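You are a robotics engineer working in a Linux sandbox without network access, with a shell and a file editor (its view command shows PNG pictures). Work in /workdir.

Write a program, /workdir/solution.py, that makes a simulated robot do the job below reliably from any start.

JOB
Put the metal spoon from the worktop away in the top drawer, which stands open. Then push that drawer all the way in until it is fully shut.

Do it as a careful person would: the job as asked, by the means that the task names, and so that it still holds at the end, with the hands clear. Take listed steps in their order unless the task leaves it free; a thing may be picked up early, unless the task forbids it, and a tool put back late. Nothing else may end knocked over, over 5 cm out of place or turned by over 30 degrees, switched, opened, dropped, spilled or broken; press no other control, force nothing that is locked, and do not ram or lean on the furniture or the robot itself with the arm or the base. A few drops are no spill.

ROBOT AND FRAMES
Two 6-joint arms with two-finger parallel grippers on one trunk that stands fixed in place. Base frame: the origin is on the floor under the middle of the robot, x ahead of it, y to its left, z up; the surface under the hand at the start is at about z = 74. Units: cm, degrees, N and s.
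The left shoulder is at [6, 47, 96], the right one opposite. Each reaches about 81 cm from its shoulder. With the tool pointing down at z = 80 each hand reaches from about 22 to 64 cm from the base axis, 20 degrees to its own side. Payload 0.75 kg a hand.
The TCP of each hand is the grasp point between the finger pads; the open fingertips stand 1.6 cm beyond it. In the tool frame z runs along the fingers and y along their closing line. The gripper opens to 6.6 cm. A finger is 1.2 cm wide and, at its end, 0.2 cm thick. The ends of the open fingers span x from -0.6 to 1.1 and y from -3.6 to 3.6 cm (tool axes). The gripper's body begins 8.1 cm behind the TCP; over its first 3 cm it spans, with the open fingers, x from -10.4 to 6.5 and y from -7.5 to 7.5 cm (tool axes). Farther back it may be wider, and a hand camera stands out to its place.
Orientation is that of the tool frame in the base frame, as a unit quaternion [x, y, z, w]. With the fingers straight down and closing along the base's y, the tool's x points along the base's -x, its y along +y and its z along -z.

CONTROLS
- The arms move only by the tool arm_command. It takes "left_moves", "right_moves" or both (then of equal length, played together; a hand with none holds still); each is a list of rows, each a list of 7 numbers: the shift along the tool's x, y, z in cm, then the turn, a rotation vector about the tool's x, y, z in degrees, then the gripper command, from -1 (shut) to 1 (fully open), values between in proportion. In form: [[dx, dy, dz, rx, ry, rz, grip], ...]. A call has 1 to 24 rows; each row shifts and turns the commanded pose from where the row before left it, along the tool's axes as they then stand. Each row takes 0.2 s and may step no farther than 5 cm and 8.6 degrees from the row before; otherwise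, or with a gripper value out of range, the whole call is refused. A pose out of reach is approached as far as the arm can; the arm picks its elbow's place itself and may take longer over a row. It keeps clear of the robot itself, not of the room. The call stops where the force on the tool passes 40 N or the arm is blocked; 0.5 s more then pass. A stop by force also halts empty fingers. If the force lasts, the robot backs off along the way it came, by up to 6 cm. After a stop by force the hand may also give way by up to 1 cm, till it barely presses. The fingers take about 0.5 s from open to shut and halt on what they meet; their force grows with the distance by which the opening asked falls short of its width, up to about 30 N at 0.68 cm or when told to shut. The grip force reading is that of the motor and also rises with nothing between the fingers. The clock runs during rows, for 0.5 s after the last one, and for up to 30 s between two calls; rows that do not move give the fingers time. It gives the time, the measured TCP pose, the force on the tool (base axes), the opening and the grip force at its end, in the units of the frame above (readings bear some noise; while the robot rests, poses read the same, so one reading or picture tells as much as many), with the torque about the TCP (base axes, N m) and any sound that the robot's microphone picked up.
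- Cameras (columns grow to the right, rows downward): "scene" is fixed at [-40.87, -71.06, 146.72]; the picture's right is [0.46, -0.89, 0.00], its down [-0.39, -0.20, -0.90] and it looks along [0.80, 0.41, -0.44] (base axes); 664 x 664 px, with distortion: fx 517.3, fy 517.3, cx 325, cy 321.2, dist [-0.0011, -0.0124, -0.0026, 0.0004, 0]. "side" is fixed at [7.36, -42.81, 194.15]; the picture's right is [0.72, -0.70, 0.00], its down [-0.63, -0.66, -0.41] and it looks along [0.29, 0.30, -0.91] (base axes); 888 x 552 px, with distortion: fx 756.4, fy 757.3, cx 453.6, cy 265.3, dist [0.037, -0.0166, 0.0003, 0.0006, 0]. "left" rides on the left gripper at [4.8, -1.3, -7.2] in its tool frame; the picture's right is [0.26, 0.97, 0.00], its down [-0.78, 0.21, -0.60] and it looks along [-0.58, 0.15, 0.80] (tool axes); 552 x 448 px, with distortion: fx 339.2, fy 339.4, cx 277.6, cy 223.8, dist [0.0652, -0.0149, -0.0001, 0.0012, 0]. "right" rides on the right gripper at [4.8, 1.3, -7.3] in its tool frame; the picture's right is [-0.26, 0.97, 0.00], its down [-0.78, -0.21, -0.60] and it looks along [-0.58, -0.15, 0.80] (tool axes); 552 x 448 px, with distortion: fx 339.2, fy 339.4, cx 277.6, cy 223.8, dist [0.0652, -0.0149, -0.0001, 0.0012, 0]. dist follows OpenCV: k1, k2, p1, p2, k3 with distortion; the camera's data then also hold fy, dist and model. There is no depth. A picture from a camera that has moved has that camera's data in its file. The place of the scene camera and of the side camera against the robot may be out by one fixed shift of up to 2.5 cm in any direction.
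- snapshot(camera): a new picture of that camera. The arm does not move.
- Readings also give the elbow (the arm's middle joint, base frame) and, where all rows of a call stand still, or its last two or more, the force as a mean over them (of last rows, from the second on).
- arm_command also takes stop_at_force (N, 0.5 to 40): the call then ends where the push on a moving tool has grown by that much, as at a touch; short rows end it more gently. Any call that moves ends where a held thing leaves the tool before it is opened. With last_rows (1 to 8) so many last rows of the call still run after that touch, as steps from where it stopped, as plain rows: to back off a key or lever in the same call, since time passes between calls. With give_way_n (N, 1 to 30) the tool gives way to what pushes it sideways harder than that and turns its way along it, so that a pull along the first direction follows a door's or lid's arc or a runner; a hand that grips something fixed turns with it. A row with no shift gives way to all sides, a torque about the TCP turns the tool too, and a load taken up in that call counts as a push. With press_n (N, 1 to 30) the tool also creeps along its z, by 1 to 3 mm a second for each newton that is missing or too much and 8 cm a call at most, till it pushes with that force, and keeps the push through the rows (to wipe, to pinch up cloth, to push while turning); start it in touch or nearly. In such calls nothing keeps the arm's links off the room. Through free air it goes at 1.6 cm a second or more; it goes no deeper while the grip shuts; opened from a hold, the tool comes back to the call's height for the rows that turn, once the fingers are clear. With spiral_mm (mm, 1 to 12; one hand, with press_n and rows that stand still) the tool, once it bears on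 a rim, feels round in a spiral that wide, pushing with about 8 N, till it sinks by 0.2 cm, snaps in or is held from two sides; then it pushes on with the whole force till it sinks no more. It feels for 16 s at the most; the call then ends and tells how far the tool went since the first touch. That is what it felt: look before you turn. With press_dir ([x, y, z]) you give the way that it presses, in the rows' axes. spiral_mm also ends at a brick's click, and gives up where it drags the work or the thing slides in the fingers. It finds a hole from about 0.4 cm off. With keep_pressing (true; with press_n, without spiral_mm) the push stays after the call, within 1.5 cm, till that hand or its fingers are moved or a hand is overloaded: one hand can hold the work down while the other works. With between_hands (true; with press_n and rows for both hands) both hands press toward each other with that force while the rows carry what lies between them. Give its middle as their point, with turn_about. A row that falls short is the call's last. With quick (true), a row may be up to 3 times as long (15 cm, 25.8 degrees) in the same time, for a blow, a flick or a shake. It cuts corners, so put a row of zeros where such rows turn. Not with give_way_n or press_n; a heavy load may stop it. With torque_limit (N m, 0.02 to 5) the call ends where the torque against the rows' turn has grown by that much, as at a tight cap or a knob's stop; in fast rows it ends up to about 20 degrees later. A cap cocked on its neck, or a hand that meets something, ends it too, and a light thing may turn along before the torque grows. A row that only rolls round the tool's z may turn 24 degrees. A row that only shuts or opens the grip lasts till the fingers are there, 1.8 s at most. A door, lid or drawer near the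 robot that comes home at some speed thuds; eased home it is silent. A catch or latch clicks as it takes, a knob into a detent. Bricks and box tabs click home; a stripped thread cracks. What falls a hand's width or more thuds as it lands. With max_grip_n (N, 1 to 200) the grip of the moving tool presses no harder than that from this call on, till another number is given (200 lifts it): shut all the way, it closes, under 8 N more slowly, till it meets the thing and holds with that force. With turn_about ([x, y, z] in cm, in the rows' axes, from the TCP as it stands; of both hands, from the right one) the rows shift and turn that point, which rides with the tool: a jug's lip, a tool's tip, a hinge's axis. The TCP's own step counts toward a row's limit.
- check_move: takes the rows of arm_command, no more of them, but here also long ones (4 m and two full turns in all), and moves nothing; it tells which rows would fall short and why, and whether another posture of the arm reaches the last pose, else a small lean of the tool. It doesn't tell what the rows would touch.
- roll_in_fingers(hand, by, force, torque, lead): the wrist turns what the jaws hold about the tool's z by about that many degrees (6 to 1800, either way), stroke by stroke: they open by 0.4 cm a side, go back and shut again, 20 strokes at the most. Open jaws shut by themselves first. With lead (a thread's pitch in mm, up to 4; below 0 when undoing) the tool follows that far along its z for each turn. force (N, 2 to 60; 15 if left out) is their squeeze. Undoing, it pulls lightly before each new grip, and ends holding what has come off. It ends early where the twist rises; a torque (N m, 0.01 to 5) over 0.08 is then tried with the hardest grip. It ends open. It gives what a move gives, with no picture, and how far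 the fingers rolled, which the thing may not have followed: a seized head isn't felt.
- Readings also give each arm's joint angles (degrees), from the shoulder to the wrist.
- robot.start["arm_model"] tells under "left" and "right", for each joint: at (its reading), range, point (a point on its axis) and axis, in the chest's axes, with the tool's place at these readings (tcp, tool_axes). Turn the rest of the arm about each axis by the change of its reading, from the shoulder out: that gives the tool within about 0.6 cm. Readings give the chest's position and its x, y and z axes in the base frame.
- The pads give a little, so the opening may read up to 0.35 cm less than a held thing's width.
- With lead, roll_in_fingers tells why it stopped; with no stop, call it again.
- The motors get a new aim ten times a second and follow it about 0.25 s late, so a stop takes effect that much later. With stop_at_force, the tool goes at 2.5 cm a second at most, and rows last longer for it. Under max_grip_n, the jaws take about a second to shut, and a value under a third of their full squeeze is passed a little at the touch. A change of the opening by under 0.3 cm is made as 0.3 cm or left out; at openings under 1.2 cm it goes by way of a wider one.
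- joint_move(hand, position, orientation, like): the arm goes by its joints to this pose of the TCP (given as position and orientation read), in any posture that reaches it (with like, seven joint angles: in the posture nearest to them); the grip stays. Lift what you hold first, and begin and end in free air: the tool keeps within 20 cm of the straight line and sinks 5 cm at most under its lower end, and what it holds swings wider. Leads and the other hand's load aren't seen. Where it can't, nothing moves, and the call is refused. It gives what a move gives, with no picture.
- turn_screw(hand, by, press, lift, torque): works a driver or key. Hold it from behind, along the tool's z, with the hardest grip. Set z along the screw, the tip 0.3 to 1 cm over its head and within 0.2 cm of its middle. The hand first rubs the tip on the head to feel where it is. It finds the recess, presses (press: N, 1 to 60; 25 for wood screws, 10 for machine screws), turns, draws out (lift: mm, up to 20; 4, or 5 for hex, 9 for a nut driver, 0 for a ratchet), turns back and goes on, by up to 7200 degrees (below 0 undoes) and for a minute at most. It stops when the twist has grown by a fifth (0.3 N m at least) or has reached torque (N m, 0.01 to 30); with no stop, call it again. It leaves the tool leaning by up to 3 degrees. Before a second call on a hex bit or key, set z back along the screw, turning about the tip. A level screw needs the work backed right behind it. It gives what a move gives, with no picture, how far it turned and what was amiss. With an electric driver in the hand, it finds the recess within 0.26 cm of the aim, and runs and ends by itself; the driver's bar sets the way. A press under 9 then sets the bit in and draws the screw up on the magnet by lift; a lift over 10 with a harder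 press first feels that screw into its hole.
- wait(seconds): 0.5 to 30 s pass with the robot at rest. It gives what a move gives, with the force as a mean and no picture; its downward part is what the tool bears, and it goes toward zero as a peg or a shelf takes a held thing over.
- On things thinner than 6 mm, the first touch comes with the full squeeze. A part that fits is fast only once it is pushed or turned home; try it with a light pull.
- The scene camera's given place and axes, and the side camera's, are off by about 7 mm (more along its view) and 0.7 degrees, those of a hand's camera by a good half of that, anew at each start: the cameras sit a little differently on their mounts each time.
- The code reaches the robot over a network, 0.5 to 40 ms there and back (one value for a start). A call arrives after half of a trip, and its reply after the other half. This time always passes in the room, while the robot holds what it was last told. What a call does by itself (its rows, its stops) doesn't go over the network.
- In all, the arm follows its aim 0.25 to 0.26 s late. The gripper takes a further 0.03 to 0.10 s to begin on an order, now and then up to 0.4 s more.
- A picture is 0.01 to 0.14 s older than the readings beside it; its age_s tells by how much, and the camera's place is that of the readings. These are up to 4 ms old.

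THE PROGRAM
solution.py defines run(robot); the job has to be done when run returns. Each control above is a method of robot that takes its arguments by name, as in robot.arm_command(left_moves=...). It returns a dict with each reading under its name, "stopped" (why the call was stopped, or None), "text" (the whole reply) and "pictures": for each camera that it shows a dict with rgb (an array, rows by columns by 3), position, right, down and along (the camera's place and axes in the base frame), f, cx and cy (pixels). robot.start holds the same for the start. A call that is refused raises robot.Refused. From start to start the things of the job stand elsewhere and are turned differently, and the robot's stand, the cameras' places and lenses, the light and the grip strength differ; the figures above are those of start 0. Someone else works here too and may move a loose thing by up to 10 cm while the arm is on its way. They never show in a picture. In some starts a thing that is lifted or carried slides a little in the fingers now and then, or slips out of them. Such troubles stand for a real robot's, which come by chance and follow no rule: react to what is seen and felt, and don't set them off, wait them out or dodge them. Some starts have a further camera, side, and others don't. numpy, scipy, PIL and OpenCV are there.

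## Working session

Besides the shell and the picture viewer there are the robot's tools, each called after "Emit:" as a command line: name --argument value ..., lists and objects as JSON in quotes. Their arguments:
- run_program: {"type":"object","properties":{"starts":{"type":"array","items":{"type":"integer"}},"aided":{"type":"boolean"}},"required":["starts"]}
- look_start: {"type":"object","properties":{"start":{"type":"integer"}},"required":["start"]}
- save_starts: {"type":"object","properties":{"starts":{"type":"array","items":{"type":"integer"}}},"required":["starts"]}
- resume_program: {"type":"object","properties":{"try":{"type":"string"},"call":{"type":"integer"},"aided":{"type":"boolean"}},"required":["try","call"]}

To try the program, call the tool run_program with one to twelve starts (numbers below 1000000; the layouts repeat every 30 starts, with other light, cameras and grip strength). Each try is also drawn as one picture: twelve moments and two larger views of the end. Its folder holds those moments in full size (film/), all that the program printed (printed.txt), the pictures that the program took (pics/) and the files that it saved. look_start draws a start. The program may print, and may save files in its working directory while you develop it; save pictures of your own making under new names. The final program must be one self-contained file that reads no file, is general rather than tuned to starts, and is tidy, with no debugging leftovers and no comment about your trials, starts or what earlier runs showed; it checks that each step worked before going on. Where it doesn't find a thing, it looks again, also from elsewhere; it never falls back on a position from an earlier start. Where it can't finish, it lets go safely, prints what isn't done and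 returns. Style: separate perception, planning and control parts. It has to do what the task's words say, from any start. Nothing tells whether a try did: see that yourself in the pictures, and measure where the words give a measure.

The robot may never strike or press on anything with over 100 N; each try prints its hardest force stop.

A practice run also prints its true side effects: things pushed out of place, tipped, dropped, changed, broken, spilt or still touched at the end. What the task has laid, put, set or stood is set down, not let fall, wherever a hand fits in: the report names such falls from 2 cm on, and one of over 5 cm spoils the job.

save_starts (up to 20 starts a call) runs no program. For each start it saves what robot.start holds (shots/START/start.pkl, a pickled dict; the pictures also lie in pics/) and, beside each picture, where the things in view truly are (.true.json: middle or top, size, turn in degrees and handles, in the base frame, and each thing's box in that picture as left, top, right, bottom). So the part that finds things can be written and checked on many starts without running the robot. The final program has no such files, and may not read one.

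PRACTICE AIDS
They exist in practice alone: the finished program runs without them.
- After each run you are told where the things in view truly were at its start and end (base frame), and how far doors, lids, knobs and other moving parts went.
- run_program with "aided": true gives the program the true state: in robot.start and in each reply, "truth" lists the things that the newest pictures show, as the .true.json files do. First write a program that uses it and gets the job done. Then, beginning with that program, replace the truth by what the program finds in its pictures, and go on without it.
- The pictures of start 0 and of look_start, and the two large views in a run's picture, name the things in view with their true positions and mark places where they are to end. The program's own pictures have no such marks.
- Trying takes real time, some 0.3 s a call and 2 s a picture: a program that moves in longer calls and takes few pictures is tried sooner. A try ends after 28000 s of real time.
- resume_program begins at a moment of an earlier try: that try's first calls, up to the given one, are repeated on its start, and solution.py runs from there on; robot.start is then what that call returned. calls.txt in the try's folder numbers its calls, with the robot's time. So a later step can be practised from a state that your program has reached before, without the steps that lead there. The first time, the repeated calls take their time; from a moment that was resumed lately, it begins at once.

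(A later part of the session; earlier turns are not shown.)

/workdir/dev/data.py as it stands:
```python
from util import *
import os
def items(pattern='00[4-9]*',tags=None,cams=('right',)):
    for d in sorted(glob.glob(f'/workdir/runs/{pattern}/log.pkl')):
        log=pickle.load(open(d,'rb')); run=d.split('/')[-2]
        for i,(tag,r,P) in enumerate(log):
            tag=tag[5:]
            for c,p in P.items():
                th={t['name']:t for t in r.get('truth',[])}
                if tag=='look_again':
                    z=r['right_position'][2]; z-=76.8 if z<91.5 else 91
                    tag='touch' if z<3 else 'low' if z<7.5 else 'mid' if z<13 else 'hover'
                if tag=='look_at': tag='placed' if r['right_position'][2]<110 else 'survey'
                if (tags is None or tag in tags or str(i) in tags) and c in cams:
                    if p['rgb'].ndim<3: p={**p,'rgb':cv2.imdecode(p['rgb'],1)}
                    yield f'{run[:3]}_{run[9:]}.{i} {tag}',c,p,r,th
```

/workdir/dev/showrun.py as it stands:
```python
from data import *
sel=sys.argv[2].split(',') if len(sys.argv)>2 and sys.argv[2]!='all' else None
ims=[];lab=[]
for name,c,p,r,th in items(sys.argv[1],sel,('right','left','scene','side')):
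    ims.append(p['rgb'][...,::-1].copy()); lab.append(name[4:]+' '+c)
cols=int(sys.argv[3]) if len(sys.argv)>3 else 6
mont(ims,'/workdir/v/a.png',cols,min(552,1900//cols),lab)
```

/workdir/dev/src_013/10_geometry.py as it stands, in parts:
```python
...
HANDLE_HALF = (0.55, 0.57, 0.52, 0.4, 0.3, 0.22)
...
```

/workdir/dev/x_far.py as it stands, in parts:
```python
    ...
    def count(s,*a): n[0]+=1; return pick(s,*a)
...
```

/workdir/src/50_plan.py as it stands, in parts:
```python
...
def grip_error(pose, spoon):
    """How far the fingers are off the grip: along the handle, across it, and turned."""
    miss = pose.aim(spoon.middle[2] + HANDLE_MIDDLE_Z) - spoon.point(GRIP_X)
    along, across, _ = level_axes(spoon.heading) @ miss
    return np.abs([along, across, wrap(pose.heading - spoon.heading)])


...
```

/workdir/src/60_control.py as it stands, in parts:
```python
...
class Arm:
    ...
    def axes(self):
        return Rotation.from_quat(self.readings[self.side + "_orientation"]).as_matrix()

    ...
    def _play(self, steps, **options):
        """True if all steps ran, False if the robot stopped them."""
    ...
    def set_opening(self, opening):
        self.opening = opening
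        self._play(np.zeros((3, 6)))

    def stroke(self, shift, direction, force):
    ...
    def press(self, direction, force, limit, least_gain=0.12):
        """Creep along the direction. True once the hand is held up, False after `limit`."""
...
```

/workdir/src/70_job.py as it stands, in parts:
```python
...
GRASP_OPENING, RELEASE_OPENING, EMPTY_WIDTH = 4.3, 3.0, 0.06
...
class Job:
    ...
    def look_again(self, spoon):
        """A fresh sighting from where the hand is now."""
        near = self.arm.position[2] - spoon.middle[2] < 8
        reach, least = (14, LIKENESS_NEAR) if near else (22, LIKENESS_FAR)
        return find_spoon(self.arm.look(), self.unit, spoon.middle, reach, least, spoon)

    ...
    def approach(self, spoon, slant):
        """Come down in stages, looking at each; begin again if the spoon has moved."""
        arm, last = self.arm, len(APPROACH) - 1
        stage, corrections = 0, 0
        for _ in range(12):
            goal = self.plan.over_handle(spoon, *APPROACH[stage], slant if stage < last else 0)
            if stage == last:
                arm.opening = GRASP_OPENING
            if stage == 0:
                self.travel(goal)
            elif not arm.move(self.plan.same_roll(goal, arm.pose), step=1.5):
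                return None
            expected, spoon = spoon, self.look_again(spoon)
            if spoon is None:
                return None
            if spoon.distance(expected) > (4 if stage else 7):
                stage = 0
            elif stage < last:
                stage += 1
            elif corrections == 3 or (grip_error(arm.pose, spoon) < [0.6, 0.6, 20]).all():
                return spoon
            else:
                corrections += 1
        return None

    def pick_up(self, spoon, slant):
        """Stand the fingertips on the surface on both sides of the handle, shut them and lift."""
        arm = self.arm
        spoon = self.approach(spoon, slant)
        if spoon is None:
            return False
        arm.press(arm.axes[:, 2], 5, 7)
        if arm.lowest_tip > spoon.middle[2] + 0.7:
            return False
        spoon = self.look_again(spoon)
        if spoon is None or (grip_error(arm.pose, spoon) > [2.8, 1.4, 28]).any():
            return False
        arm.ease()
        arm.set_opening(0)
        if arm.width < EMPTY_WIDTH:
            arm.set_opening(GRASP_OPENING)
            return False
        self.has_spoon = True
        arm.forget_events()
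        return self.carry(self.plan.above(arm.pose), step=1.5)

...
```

```bash
cd /workdir/runs && awk '/PLACED/{n++} n>=3' 014_start3049/trace.txt | cut -c1-200 | head -62; echo; awk '/PLACED/{n++} n==2' 014_start3050/trace.txt | cut -c1-200 | head -50
```

```text
PLACED
    [29] find_spoon None
    [30] find_spoon [ 69.12 -37.72  91.  ] 140 score=0.52
approach.travel.move         t=177.4 p=[65.55, -42.98, 107.69] h=135 ln=30 F=[-14.   0.  -4.] w=6.6 q7=-136 dr=32.0 sp=[65.3, -38.6, 92.0],122.0,177 
    [31] find_spoon [ 65.82 -38.61  91.  ] 125 score=0.70
pick_up.approach.move        t=179.7 p=[64.99, -41.51, 100.77] h=125 ln=18 F=[-26.  -3.  -8.] w=6.6 q7=-120 dr=32.0 sp=[65.3, -38.6, 92.0],122.0,177 
    [32] find_spoon [ 65.86 -39.22  91.  ] 125 score=0.69
pick_up.approach.move        t=181.8 p=[64.36, -38.61, 96.76] h=125 ln=14 F=[ 1. -1.  5.] w=4.29 q7=-117 dr=32.0 sp=[65.3, -38.6, 92.0],122.0,177 
    [33] find_spoon [ 65.56 -38.99  91.  ] 122 score=0.66
pick_up.press                t=184.6 p=[64.95, -38.48, 94.38] h=125 ln=14 F=[4. 0. 7.] w=4.29 q7=-117 dr=32.0 sp=[65.3, -38.6, 92.0],122.0,177 
pick_up.press                t=186.7 p=[65.31, -38.42, 93.08] h=124 ln=14 F=[ 5. -0. 16.] w=4.38 q7=-117 dr=32.0 sp=[65.3, -38.6, 92.0],122.0,177 
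pick_up.press                t=188.8 p=[65.3, -38.42, 93.08] h=124 ln=14 F=[10.  0. 16.] w=4.35 q7=-117 dr=32.0 sp=[65.3, -38.6, 92.0],122.0,177 
    [34] find_spoon [ 65.68 -39.16  91.  ] 122 score=0.62
pick_up.ease                 t=190.4 p=[65.29, -38.42, 93.09] h=124 ln=14 F=[-9. -2.  6.] w=4.35 q7=-117 dr=32.0 sp=[65.3, -38.6, 92.0],122.0,177 
pick_up.set_opening          t=191.7 p=[65.34, -38.43, 92.71] h=124 ln=13 F=[13.  1. 11.] w=0.6 q7=-117 dr=32.0 sp=[65.6, -38.4, 91.9],123.0,179 
pick_up.carry.move           t=193.4 p=[65.29, -38.36, 97.43] h=124 ln=17 F=[ 2.  1. -9.] w=0.6 q7=-117 dr=32.0 sp=[65.6, -38.4, 96.6],123.0,177 
lay_in_drawer.carry.move     t=196.0 p=[60.76, -33.91, 99.41] h=83 ln=10 F=[-9. -4. -4.] w=0.0 q7=-69 dr=32.0 sp=[63.9, -37.1, 92.0],97.0,177 STOP stopped in row 8 (right hand): the held thing left th
look_at.travel.move          t=199.0 p=[42.2, -38.31, 117.31] h=14 ln=1 F=[ 2.  0. -7.] w=6.6 q7=-0 dr=32.0 sp=[63.9, -37.1, 92.0],97.0,177 
    [35] find_spoon [ 63.59 -37.94  91.  ] 105 score=0.67
approach.travel.move         t=203.3 p=[59.83, -45.1, 109.91] h=104 ln=18 F=[-16.   1.  -5.] w=6.6 q7=-103 dr=32.0 sp=[63.9, -37.1, 92.0],97.0,177 
    [36] find_spoon [ 64.79 -37.95  91.  ] 101 score=0.63
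pick_up.approach.move        t=205.9 p=[63.36, -41.29, 100.71] h=101 ln=14 F=[-24.  -2.  -7.] w=6.6 q7=-96 dr=32.0 sp=[63.9, -37.1, 92.0],97.0,177 
    [37] find_spoon [ 64.46 -38.33  91.  ] 99 score=0.68
pick_up.approach.move        t=208.2 p=[63.67, -37.47, 96.81] h=99 ln=13 F=[ 1. -1.  4.] w=4.29 q7=-89 dr=32.0 sp=[63.9, -37.1, 92.0],97.0,177 
    [38] find_spoon [ 64.05 -37.47  91.  ] 95 score=0.56
pick_up.approach.move        t=209.6 p=[63.19, -36.65, 96.26] h=95 ln=11 F=[-2. -1.  2.] w=4.29 q7=-85 dr=32.0 sp=[63.9, -37.1, 92.0],97.0,177 
    [39] find_spoon [ 64.02 -37.46  91.  ] 95 score=0.55
pick_up.press                t=212.4 p=[63.63, -36.52, 94.05] h=95 ln=11 F=[ 4. -0.  6.] w=4.29 q7=-85 dr=32.0 sp=[63.9, -37.1, 92.0],97.0,177 
pick_up.press                t=214.6 p=[63.87, -36.5, 93.05] h=95 ln=11 F=[ 5.  0. 14.] w=4.38 q7=-85 dr=32.0 sp=[63.9, -37.1, 92.0],97.0,177 
pick_up.press                t=216.7 p=[63.85, -36.5, 93.06] h=95 ln=11 F=[-12.  -2.   5.] w=4.35 q7=-85 dr=32.0 sp=[63.9, -37.1, 92.0],97.0,177 
    [40] find_spoon [ 64.11 -37.42  91.  ] 96 score=0.49
pick_up.ease                 t=218.3 p=[63.8, -36.49, 93.05] h=95 ln=11 F=[ 0. -1.  6.] w=4.29 q7=-85 dr=32.0 sp=[63.9, -37.1, 92.0],97.0,177 
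pick_up.set_opening          t=219.6 p=[63.77, -36.48, 93.01] h=95 ln=11 F=[-5. -2.  1.] w=0.57 q7=-85 dr=32.0 sp=[64.0, -37.0, 92.0],95.0,177 
pick_up.carry.move           t=221.1 p=[63.75, -36.44, 97.66] h=95 ln=14 F=[ 2.  0. -8.] w=0.57 q7=-85 dr=32.0 sp=[64.0, -37.0, 96.6],95.0,174 
lay_in_drawer.carry.move     t=225.7 p=[43.39, -13.62, 99.78] h=45 ln=2 F=[13. 12.  3.] w=0.57 q7=-2 dr=32.0 sp=[43.0, -14.2, 98.8],45.0,173 
lay_in_drawer.carry.move     t=228.0 p=[43.37, -13.27, 89.18] h=45 ln=2 F=[2. 3. 6.] w=0.57 q7=-3 dr=32.0 sp=[43.0, -13.7, 88.1],45.0,172 
lay_in_drawer.set_down.press t=230.1 p=[43.36, -13.33, 86.62] h=45 ln=1 F=[2. 2. 5.] w=0.57 q7=-3 dr=32.0 sp=[43.0, -13.8, 85.6],45.0,172 
lay_in_drawer.set_down.press t=232.3 p=[43.39, -13.32, 84.25] h=45 ln=2 F=[3. 2. 6.] w=0.57 q7=-3 dr=32.0 sp=[43.0, -13.8, 83.2],44.0,172 
lay_in_drawer.set_down.press t=234.4 p=[43.47, -13.25, 81.86] h=45 ln=2 F=[1. 2. 6.] w=0.57 q7=-3 dr=32.0 sp=[43.1, -13.7, 80.8],44.0,172 
lay_in_drawer.set_down.press t=236.5 p=[43.46, -13.26, 79.33] h=45 ln=2 F=[3. 2. 5.] w=0.57 q7=-3 dr=32.0 sp=[43.1, -13.7, 78.3],44.0,172 
lay_in_drawer.set_down.press t=238.6 p=[43.56, -13.2, 78.35] h=45 ln=2 F=[-1. -0. 13.] w=0.57 q7=-3 dr=32.0 sp=[43.1, -13.7, 77.4],44.0,171 
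lay_in_drawer.set_down.press t=240.8 p=[43.57, -13.2, 78.35] h=45 ln=2 F=[-1. -1. 10.] w=0.57 q7=-3 dr=32.0 sp=[43.1, -13.7, 77.4],44.0,171 
lay_in_drawer.set_down.press t=242.9 p=[43.57, -13.2, 78.35] h=45 ln=2 F=[-2. -1. 11.] w=0.57 q7=-3 dr=32.0 sp=[43.1, -13.7, 77.4],44.0,171 
lay_in_drawer.set_down.ease  t=243.6 p=[43.57, -13.2, 78.35] h=45 ln=2 F=[12. 11.  8.] w=0.57 q7=-3 dr=32.0 sp=[43.1, -13.7, 77.4],44.0,171 
lay_in_drawer.set_down.set_opening t=245.8 p=[43.42, -13.06, 78.39] h=45 ln=2 F=[6. 8. 1.] w=2.97 q7=-3 dr=31.93 sp=[43.3, -13.7, 77.7],45.0,177 
travel.rise.move             t=249.3 p=[43.46, -13.29, 98.22] h=45 ln=2 F=[-2. -2. -7.] w=2.97 q7=-2 dr=31.93 sp=[43.3, -13.7, 77.7],45.0,177 
look_at.travel.move          t=250.9 p=[34.58, -21.13, 104.35] h=42 ln=1 F=[12. 11.  6.] w=6.57 q7=0 dr=31.93 sp=[43.3, -13.7, 77.7],45.0,177 
    [41] find_spoon [ 43.1  -15.02  76.8 ] 44 score=0.65
shut_drawer.travel.move      t=255.3 p=[23.05, -2.31, 84.09] h=45 ln=25 F=[-0.  3.  5.] w=0.0 q7=40 dr=31.93 sp=[43.3, -13.7, 77.7],45.0,177 
shut_drawer.move             t=260.6 p=[37.54, -17.7, 82.09] h=45 ln=46 F=[-3.  3.  3.] w=0.0 q7=42 dr=16.38 sp=[54.3, -24.7, 77.7],45.0,177 
shut_drawer.move             t=263.6 p=[45.59, -25.68, 82.24] h=45 ln=64 F=[-2.  6.  3.] w=0.0 q7=50 dr=4.74 sp=[62.5, -32.9, 77.7],45.0,177 
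shut_drawer.ease_home.press  t=265.7 p=[45.99, -26.08, 82.25] h=45 ln=65 F=[-3.  6.  4.] w=0.0 q7=50 dr=4.17 sp=[62.9, -33.3, 77.7],45.0,177 
shut_drawer.ease_home.press  t=267.8 p=[46.45, -26.54, 82.22] h=45 ln=65 F=[-0.  9.  4.] w=0.0 q7=50 dr=3.52 sp=[63.4, -33.8, 77.7],45.0,177 
shut_drawer.ease_home.press  t=269.9 p=[46.82, -26.89, 82.21] h=45 ln=65 F=[-2.  7.  4.] w=0.0 q7=50 dr=2.99 sp=[63.8, -34.1, 77.7],45.0,177 
shut_drawer.ease_home.press  t=272.1 p=[47.2, -27.26, 82.19] h=45 ln=65 F=[-1.  7.  2.] w=0.0 q7=49 dr=2.5 sp=[64.1, -34.5, 77.7],45.0,177 
shut_drawer.ease_home.press  t=274.2 p=[47.69, -27.76, 82.14] h=45 ln=65 F=[2. 7. 2.] w=0.0 q7=49 dr=1.78 sp=[64.6, -35.0, 77.7],45.0,177 
shut_drawer.ease_home.press  t=276.3 p=[48.81, -29.16, 82.02] h=45 ln=65 F=[-0.  7.  2.] w=0.0 q7=49 dr=-0.0 sp=[66.0, -36.4, 77.7],45.0,177  heard: click
shut_drawer.ease_home.press  t=278.4 p=[48.84, -29.14, 81.98] h=45 ln=65 F=[-6.  5.  3.] w=0.0 q7=49 dr=-0.0 sp=[66.0, -36.4, 77.7],45.0,177 
shut_drawer.move             t=280.2 p=[41.42, -22.64, 81.11] h=45 ln=58 F=[ 0. -2. -9.] w=0.0 q7=47 dr=-0.0 sp=[66.0, -36.4, 77.7],45.0,177 
shut_drawer.move             t=284.5 p=[29.94, -10.35, 104.41] h=-25 ln=1 F=[-0.  2. -8.] w=0.0 q7=82 dr=-0.0 sp=[66.0, -36.4, 77.7],45.0,177 

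PLACED
    [26] find_spoon [ 63.04 -28.71  91.  ] -113 score=0.56
approach.travel.move         t=137.6 p=[55.55, -24.61, 110.28] h=-93 ln=22 F=[-20.  -7. -10.] w=6.6 q7=119 dr=32.0 sp=[61.8, -28.8, 92.0],-106.0,177 
approach.travel.move         t=138.7 p=[58.8, -24.73, 109.05] h=-110 ln=25 F=[-22.  -8. -10.] w=6.6 q7=135 dr=32.0 sp=[61.8, -28.8, 92.0],-106.0,177 
    [27] find_spoon [ 61.43 -29.79  91.  ] -107 score=0.79
pick_up.approach.move        t=141.1 p=[60.53, -27.47, 101.35] h=-106 ln=16 F=[-4.  1.  2.] w=6.6 q7=127 dr=32.0 sp=[61.8, -28.8, 92.0],-106.0,177 
    [28] find_spoon [ 61.38 -29.72  91.  ] -105 score=0.76
pick_up.approach.move        t=143.2 p=[60.45, -30.88, 96.48] h=-105 ln=8 F=[0. 0. 4.] w=4.28 q7=122 dr=32.0 sp=[61.8, -28.8, 92.0],-106.0,177 
    [29] find_spoon [ 61.04 -30.01  91.  ] -105 score=0.70
pick_up.press                t=145.8 p=[60.69, -30.83, 93.97] h=-105 ln=8 F=[3. 2. 6.] w=4.28 q7=121 dr=32.0 sp=[61.8, -28.8, 92.0],-106.0,177 
pick_up.press                t=147.9 p=[60.9, -30.8, 92.73] h=-105 ln=8 F=[10.  4. 16.] w=4.36 q7=121 dr=32.0 sp=[61.8, -28.8, 92.0],-106.0,177 
pick_up.press                t=150.1 p=[60.89, -30.8, 92.74] h=-105 ln=8 F=[-3. -1. 11.] w=4.32 q7=121 dr=32.0 sp=[61.8, -28.8, 92.0],-106.0,177 
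    [30] find_spoon [ 61.4 -29.6  91. ] -106 score=0.70
pick_up.ease                 t=151.5 p=[60.89, -30.8, 92.74] h=-105 ln=8 F=[-9. -2.  6.] w=4.32 q7=121 dr=32.0 sp=[61.8, -28.8, 92.0],-106.0,177 
pick_up.set_opening          t=152.8 p=[60.93, -30.85, 92.72] h=-105 ln=8 F=[-1. -0.  6.] w=0.0 q7=121 dr=32.0 sp=[61.6, -28.7, 91.8],-106.0,174 
pick_up.set_opening          t=154.2 p=[61.08, -30.97, 92.78] h=-105 ln=8 F=[-12.  -2.   2.] w=4.28 q7=122 dr=32.0 sp=[60.9, -28.6, 92.0],-105.0,177 
travel.rise.move             t=155.9 p=[60.98, -30.93, 97.36] h=-105 ln=10 F=[ 2.  0. -8.] w=4.32 q7=121 dr=32.0 sp=[60.9, -28.6, 92.0],-105.0,177 
look_at.travel.move          t=160.4 p=[40.83, -35.93, 118.42] h=17 ln=1 F=[ 2. -1. -7.] w=6.6 q7=0 dr=32.0 sp=[60.9, -28.6, 92.0],-105.0,177 
    [31] find_spoon [ 60.32 -30.43  91.  ] -110 score=0.70
approach.travel.move         t=165.9 p=[56.72, -26.11, 109.98] h=-107 ln=22 F=[-12.  -5.  -4.] w=6.6 q7=132 dr=32.0 sp=[60.9, -28.6, 92.0],-105.0,177 
    [32] find_spoon [ 60.65 -29.75  91.  ] -105 score=0.75
pick_up.approach.move        t=168.4 p=[59.56, -27.28, 100.66] h=-105 ln=13 F=[-23.  -8.  -7.] w=6.6 q7=126 dr=32.0 sp=[60.9, -28.6, 92.0],-105.0,177 
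    [33] find_spoon [ 60.61 -29.17  91.  ] -104 score=0.77
pick_up.approach.move        t=170.5 p=[60.07, -30.3, 96.71] h=-104 ln=7 F=[-3. -0.  3.] w=4.32 q7=121 dr=32.0 sp=[60.9, -28.6, 92.0],-105.0,177 
    [34] find_spoon [ 60.33 -29.66  91.  ] -104 score=0.74
pick_up.approach.move        t=171.8 p=[59.79, -30.66, 96.21] h=-104 ln=6 F=[6. 2. 4.] w=4.32 q7=121 dr=32.0 sp=[60.9, -28.6, 92.0],-105.0,177 
    [35] find_spoon [ 60.4  -29.62  91.  ] -104 score=0.68
pick_up.press                t=174.4 p=[59.88, -30.65, 94.26] h=-104 ln=6 F=[2. 1. 5.] w=4.32 q7=121 dr=32.0 sp=[60.9, -28.6, 92.0],-105.0,177 
pick_up.press                t=176.6 p=[60.16, -30.61, 92.72] h=-104 ln=7 F=[13.  4. 18.] w=4.36 q7=121 dr=32.0 sp=[60.9, -28.6, 92.0],-105.0,177 
pick_up.press                t=178.7 p=[60.14, -30.6, 92.73] h=-104 ln=7 F=[ 6.  2. 13.] w=4.32 q7=121 dr=32.0 sp=[60.9, -28.6, 92.0],-105.0,177 
    [36] find_spoon [ 60.61 -29.37  91.  ] -104 score=0.68
pick_up.ease                 t=180.2 p=[60.13, -30.6, 92.72] h=-104 ln=7 F=[1. 1. 8.] w=4.32 q7=121 dr=32.0 sp=[60.9, -28.6, 92.0],-105.0,177 
pick_up.set_opening          t=181.5 p=[60.07, -30.72, 92.55] h=-104 ln=6 F=[1. 0. 6.] w=0.52 q7=121 dr=32.0 sp=[60.7, -28.6, 91.9],-106.0,176 
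pick_up.carry.move           t=183.2 p=[60.11, -30.7, 97.52] h=-104 ln=8 F=[ 2.  1. -9.] w=0.52 q7=121 dr=32.0 sp=[60.7, -28.5, 97.0],-106.0,174 
TARGET far [ 63.29 -32.62  91.  ] -9 d 59.1 tub 11.7
carry.move                   t=186.9 p=[64.18, -32.59, 100.76] h=-10 ln=21 F=[22.  6.  2.] w=0.52 q7=23 dr=32.0 sp=[62.6, -32.0, 99.5],-14.0,152 
set_down.press               t=189.0 p=[64.33, -32.67, 98.59] h=-10 ln=21 F=[27.  7.  4.] w=0.52 q7=22 dr=32.0 sp=[62.7, -32.1, 97.3],-14.0,152 
set_down.press               t=191.1 p=[64.38, -32.63, 96.62] h=-10 ln=22 F=[24.  6.  3.] w=0.52 q7=22 dr=32.0 sp=[62.8, -32.1, 95.3],-14.0,151 
set_down.press               t=193.3 p=[64.44, -32.65, 94.99] h=-10 ln=22 F=[17.  6.  5.] w=0.52 q7=22 dr=32.0 sp=[62.9, -32.2, 93.9],-13.0,156 
set_down.press               t=195.4 p=[64.47, -32.65, 93.52] h=-11 ln=23 F=[5. 2. 5.] w=0.48 q7=22 dr=32.0 sp=[63.0, -32.3, 92.6],-11.0,163 
set_down.press               t=197.5 p=[64.68, -32.62, 92.53] h=-11 ln=25 F=[ 5.  2. 10.] w=0.48 q7=22 dr=32.0 sp=[63.2, -32.3, 91.8],-10.0,166 
set_down.press               t=199.6 p=[64.69, -32.62, 92.52] h=-11 ln=25 F=[3. 2. 8.] w=0.48 q7=22 dr=32.0 sp=[63.2, -32.3, 91.8],-10.0,166 
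set_down.press               t=201.7 p=[64.7, -32.62, 92.52] h=-11 ln=25 F=[ 3. -0. 10.] w=0.48 q7=22 dr=32.0 sp=[63.2, -32.3, 91.8],-10.0,166 
set_down.ease                t=202.4 p=[64.69, -32.62, 92.52] h=-11 ln=25 F=[6. 1. 7.] w=0.48 q7=22 dr=32.0 sp=[63.2, -32.3, 91.8],-10.0,166 
set_down.set_opening         t=203.7 p=[64.61, -32.02, 92.78] h=-11 ln=25 F=[16.  7. 10.] w=2.92 q7=22 dr=32.0 sp=[63.4, -32.4, 92.0],-9.0,177 
travel.rise.move             t=205.5 p=[64.38, -32.68, 99.67] h=-10 ln=21 F=[-26.  -8.  -8.] w=3.0 q7=23 dr=32.0 sp=[63.4, -32.4, 92.0],-9.0,177 
travel.move                  t=208.8 p=[30.67, -22.81, 117.79] h=45 ln=2 F=[ 2.  1. -8.] w=6.6 q7=-1 dr=32.0 sp=[63.4, -32.4, 92.0],-9.0,177 
```

```bash
cd /workdir/dev && python showrun.py 014_start3047 16,17,18,19,20,26,32,37 4; cd ../runs; awk '/PLACED/{n++} n==2' 014_start3049/trace.txt | cut -c1-180 | tail -22; echo;  awk '/PLACED/{n++} n==1' 014_start3050/trace.txt | cut -c1-180 | tail -20
```

```text
pick_up.press                t=130.9 p=[68.35, -43.83, 93.33] h=-47 ln=19 F=[-32.  -1.   7.] w=4.35 q7=48 dr=32.0 sp=[67.6, -43.3, 91.9],-43.0,4 
pick_up.press                t=133.0 p=[68.47, -43.79, 93.31] h=-47 ln=20 F=[-19.  -0.  13.] w=4.35 q7=48 dr=32.0 sp=[67.6, -43.3, 91.9],-43.0,4 
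    [28] find_spoon [ 67.72 -43.39  91.  ] -44 score=0.62
pick_up.ease                 t=134.6 p=[68.45, -43.79, 93.32] h=-47 ln=20 F=[-14.   0.   9.] w=4.32 q7=48 dr=32.0 sp=[67.6, -43.3, 91.9],-43.0,4 
pick_up.set_opening          t=135.9 p=[68.48, -44.02, 92.84] h=-47 ln=19 F=[-24.  -1.   2.] w=0.33 q7=48 dr=32.0 sp=[67.7, -43.2, 91.9],-46.0,1 
pick_up.carry.move           t=137.7 p=[68.62, -44.06, 96.84] h=-48 ln=24 F=[24.  1. -0.] w=0.39 q7=48 dr=32.0 sp=[67.6, -43.6, 96.7],-34.0,38 
TARGET far [ 62.01 -34.07  91.  ] 126 d 57.5 tub 14.2
carry.move                   t=143.2 p=[62.1, -34.42, 100.13] h=106 ln=14 F=[ 0. -0. -8.] w=0.03 q7=-93 dr=32.0 sp=[62.5, -34.7, 101.0],76.0,109 
carry.move                   t=144.4 p=[61.41, -33.43, 100.61] h=125 ln=13 F=[ 0. -1. -9.] w=0.03 q7=-111 dr=32.0 sp=[61.8, -33.5, 101.4],94.0,107 
set_down.press               t=146.5 p=[61.44, -33.36, 98.37] h=125 ln=13 F=[28.  6.  6.] w=0.03 q7=-112 dr=32.0 sp=[61.8, -33.4, 99.2],94.0,107 
set_down.press               t=148.6 p=[61.47, -33.36, 98.26] h=125 ln=15 F=[22.  4.  9.] w=0.03 q7=-112 dr=32.0 sp=[61.8, -33.4, 99.1],91.0,110 
set_down                     t=150.8 p=[62.52, -34.4, 97.92] h=125 ln=17 F=[-1.  1. 10.] w=0.03 q7=-113 dr=32.0 sp=[62.8, -34.6, 98.7],89.0,113 
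set_down.press               t=152.9 p=[62.7, -34.73, 97.56] h=124 ln=17 F=[-17.  -4.   2.] w=0.03 q7=-113 dr=32.0 sp=[63.0, -35.0, 98.4],90.0,116 
set_down                     t=155.0 p=[63.78, -36.27, 95.67] h=124 ln=17 F=[-15.  -2.   4.] w=0.0 q7=-115 dr=32.0 sp=[64.4, -36.8, 96.2],103.0,115 
set_down.press               t=157.2 p=[63.98, -36.44, 95.28] h=124 ln=17 F=[ 7.  0. 11.] w=0.0 q7=-115 dr=32.0 sp=[64.6, -37.0, 95.8],105.0,117 
set_down                     t=159.3 p=[64.82, -37.53, 92.73] h=125 ln=16 F=[-11.   1.   5.] w=0.0 q7=-117 dr=32.0 sp=[65.7, -38.2, 92.8],116.0,112 
set_down.press               t=161.4 p=[65.03, -37.56, 92.64] h=125 ln=17 F=[-12.   1.   6.] w=0.0 q7=-118 dr=32.0 sp=[66.0, -38.2, 92.7],117.0,109 
set_down.press               t=163.5 p=[65.05, -37.56, 92.63] h=125 ln=17 F=[-7.  1.  5.] w=0.0 q7=-118 dr=32.0 sp=[66.0, -38.2, 92.7],117.0,108 
set_down.ease                t=164.3 p=[64.95, -37.59, 92.64] h=125 ln=17 F=[2. 2. 5.] w=0.0 q7=-118 dr=32.0 sp=[65.9, -38.3, 92.7],117.0,107 
set_down.set_opening         t=166.4 p=[65.17, -37.34, 93.08] h=125 ln=18 F=[2. 1. 2.] w=2.94 q7=-118 dr=32.0 sp=[65.3, -38.6, 92.0],122.0,177 
travel.rise.move             t=167.9 p=[65.01, -38.08, 98.09] h=125 ln=17 F=[-5. -1. -4.] w=3.0 q7=-117 dr=32.0 sp=[65.3, -38.6, 92.0],122.0,177 
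travel.move                  t=171.5 p=[29.99, -22.3, 118.34] h=45 ln=2 F=[ 2. -0. -7.] w=6.6 q7=1 dr=32.0 sp=[65.3, -38.6, 92.0],122.0,177 

pick_up.press                t=95.9 p=[65.47, -40.72, 92.99] h=75 ln=14 F=[ 1. -1. 14.] w=4.32 q7=-68 dr=32.0 sp=[65.0, -42.2, 91.9],73.0,0 
pick_up.press                t=98.0 p=[65.46, -40.71, 92.98] h=75 ln=14 F=[-6. -0.  8.] w=4.28 q7=-68 dr=32.0 sp=[65.0, -42.2, 91.9],73.0,0 
    [25] find_spoon [ 65.65 -41.17  91.  ] 75 score=0.59
pick_up.ease                 t=99.7 p=[65.43, -40.7, 92.98] h=75 ln=14 F=[-4.  0.  5.] w=4.24 q7=-68 dr=32.0 sp=[65.0, -42.2, 91.9],73.0,0 
pick_up.set_opening          t=101.0 p=[65.4, -40.7, 92.96] h=75 ln=13 F=[ 0. -1.  6.] w=0.48 q7=-68 dr=32.0 sp=[65.0, -42.2, 91.9],73.0,4 
pick_up.carry.move           t=102.7 p=[65.22, -40.65, 97.13] h=75 ln=17 F=[ 2.  1. -8.] w=0.48 q7=-68 dr=32.0 sp=[64.9, -42.2, 96.1],74.0,2 
TARGET far [ 61.09 -29.56  91.  ] -110 d 57.8 tub 16.8
carry.move                   t=108.0 p=[61.39, -31.7, 100.41] h=-89 ln=13 F=[ 1. -1. -8.] w=0.48 q7=104 dr=32.0 sp=[61.6, -29.8, 99.8],-85.0,36 
carry.move                   t=109.1 p=[60.89, -30.56, 100.97] h=-109 ln=13 F=[-2. -1. -7.] w=0.48 q7=126 dr=32.0 sp=[61.7, -28.8, 100.5],-105.0,35 
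set_down.press               t=111.2 p=[60.93, -30.52, 98.61] h=-109 ln=13 F=[30.  8.  5.] w=0.48 q7=126 dr=32.0 sp=[61.8, -28.8, 98.1],-105.0,35 
set_down.press               t=113.3 p=[61.0, -30.45, 96.53] h=-109 ln=14 F=[24.  7.  3.] w=0.48 q7=126 dr=32.0 sp=[61.9, -28.8, 96.0],-105.0,35 
set_down.press               t=115.5 p=[60.99, -30.43, 94.5] h=-108 ln=14 F=[19.  6.  2.] w=0.48 q7=126 dr=32.0 sp=[61.9, -28.8, 94.0],-106.0,38 
set_down.press               t=117.6 p=[61.04, -30.39, 92.95] h=-108 ln=15 F=[12.  4.  5.] w=0.08 q7=126 dr=32.0 sp=[62.1, -28.9, 93.1],-103.0,110 
set_down.press               t=119.7 p=[61.26, -30.33, 92.37] h=-108 ln=16 F=[4. 2. 8.] w=0.08 q7=126 dr=32.0 sp=[62.3, -28.8, 92.5],-105.0,112 
set_down.press               t=121.8 p=[61.27, -30.32, 92.36] h=-108 ln=16 F=[13.  5. 11.] w=0.08 q7=126 dr=32.0 sp=[62.3, -28.8, 92.5],-105.0,112 
set_down.ease                t=122.5 p=[61.27, -30.32, 92.37] h=-108 ln=16 F=[4. 1. 5.] w=0.08 q7=126 dr=32.0 sp=[62.3, -28.8, 92.5],-105.0,112 
set_down.set_opening         t=123.8 p=[61.49, -30.54, 92.7] h=-109 ln=17 F=[6. 0. 5.] w=2.88 q7=127 dr=32.0 sp=[61.8, -28.8, 92.0],-106.0,177 
travel.rise.move             t=125.6 p=[60.98, -30.31, 100.04] h=-109 ln=14 F=[-26.  -7.  -8.] w=3.0 q7=126 dr=32.0 sp=[61.8, -28.8, 92.0],-106.0,177 
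travel.move                  t=130.9 p=[31.71, -23.2, 116.98] h=39 ln=1 F=[ 3.  1. -6.] w=6.6 q7=4 dr=32.0 sp=[61.8, -28.8, 92.0],-106.0,177 
travel.move                  t=131.6 p=[30.53, -22.82, 117.87] h=45 ln=2 F=[ 1.  0. -8.] w=6.6 q7=-0 dr=32.0 sp=[61.8, -28.8, 92.0],-106.0,177 
```

View /workdir/v/a.png

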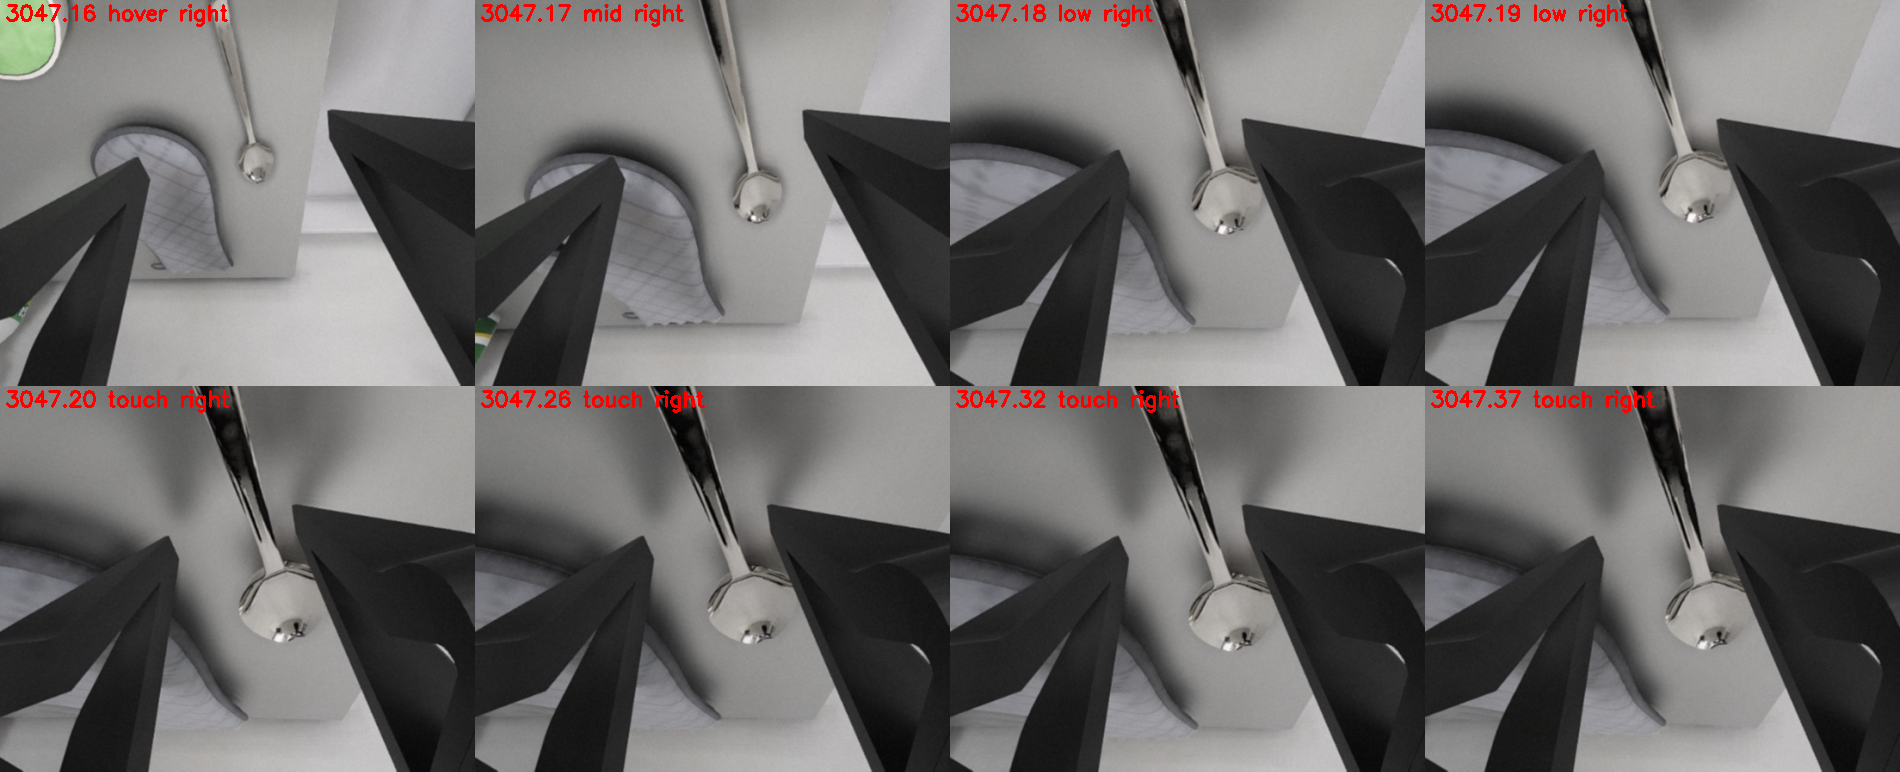

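```bash
cd /workdir && python - <<'E'
def sub(f,a,b):
    s=open(f).read(); assert s.count(a)==1,(f,a); open(f,'w').write(s.replace(a,b))
J='src/70_job.py'; C='src/60_control.py'
sub(J,'''            if stage == last:
                arm.opening = GRASP_OPENING
''','')
sub(J,'''        arm.press(arm.axes[:, 2], 5, 7)
''','''        arm.set_opening(GRASP_OPENING)
        arm.press(arm.axes[:, 2], 5, 7)
''')
sub(J,'''        spoon = self.look_again(spoon)
        if spoon is None or (grip_error(arm.pose, spoon) > [2.8, 1.4, 28]).any():
            return False
''','''        spoon = self.look_again(spoon) or spoon  # a finger may now hide the bowl
        if (grip_error(arm.pose, spoon) > [2.8, 1.4, 28]).any():
            return False
''')
sub(J,'''        if arm.width < EMPTY_WIDTH:
            arm.set_opening(GRASP_OPENING)
''','''        if not EMPTY_WIDTH <= arm.width <= 2 * max(HANDLE_HALF):
            arm.set_opening(GRASP_OPENING)
''')
sub(C,'''        self.opening = opening
        self._play(np.zeros((3, 6)))
''','''        """A stop halts the fingers too, so they are then told again."""
        self.opening = opening
        for _ in range(3):
            if self._play(np.zeros((3, 6))):
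                break
''')
E
./build.sh "" dev/x_far.py; sed -n '/def put_spoon_away/,/def lay_in_drawer/p' src/70_job.py
```

```text
1032 solution.py
    def put_spoon_away(self):
        """Done once the spoon is seen in the drawer. One that fell in is laid again."""
        last_spot, laid = None, False
        for attempt, slant in enumerate(SLANTS, 1):
            spoon = next(filter(None, self.sightings(last_spot)), None)
            if spoon is None:
                raise Unfinished("the spoon was not found")
            in_drawer = spoon.middle[2] == BOX_FLOOR_Z
            can_retake = attempt < len(SLANTS) and self.plan.fits_in_drawer(self.unit, spoon)
            if in_drawer and (laid or not can_retake):
                return
            lifted = self.pick_up(spoon, slant)
            laid = lifted and self.lay_in_drawer(in_drawer)
            last_spot = self.spot_below() if lifted else spoon.middle
        raise Unfinished("the spoon could not be brought to the drawer")

    def approach(self, spoon, slant):
        """Come down in stages, looking at each; begin again if the spoon has moved."""
        arm, last = self.arm, len(APPROACH) - 1
        stage, corrections = 0, 0
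        for _ in range(12):
            goal = self.plan.over_handle(spoon, *APPROACH[stage], slant if stage < last else 0)
            if stage == 0:
                self.travel(goal)
            elif not arm.move(self.plan.same_roll(goal, arm.pose), step=1.5):
                return None
            expected, spoon = spoon, self.look_again(spoon)
            if spoon is None:
                return None
            if spoon.distance(expected) > (4 if stage else 7):
                stage = 0
            elif stage < last:
                stage += 1
            elif corrections == 3 or (grip_error(arm.pose, spoon) < [0.6, 0.6, 20]).all():
                return spoon
            else:
                corrections += 1
        return None

    def pick_up(self, spoon, slant):
        """Stand the fingertips on the surface on both sides of the handle, shut them and lift."""
        arm = self.arm
        spoon = self.approach(spoon, slant)
        if spoon is None:
            return False
        arm.set_opening(GRASP_OPENING)
        arm.press(arm.axes[:, 2], 5, 7)
        if arm.lowest_tip > spoon.middle[2] + 0.7:
            return False
        spoon = self.look_again(spoon) or spoon  # a finger may now hide the bowl
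        if (grip_error(arm.pose, spoon) > [2.8, 1.4, 28]).any():
            return False
        arm.ease()
        arm.set_opening(0)
        if not EMPTY_WIDTH <= arm.width <= 2 * max(HANDLE_HALF):
            arm.set_opening(GRASP_OPENING)
            return False
        self.has_spoon = True
        arm.forget_events()
        return self.carry(self.plan.above(arm.pose), step=1.5)

    def lay_in_drawer(self, from_drawer):
```

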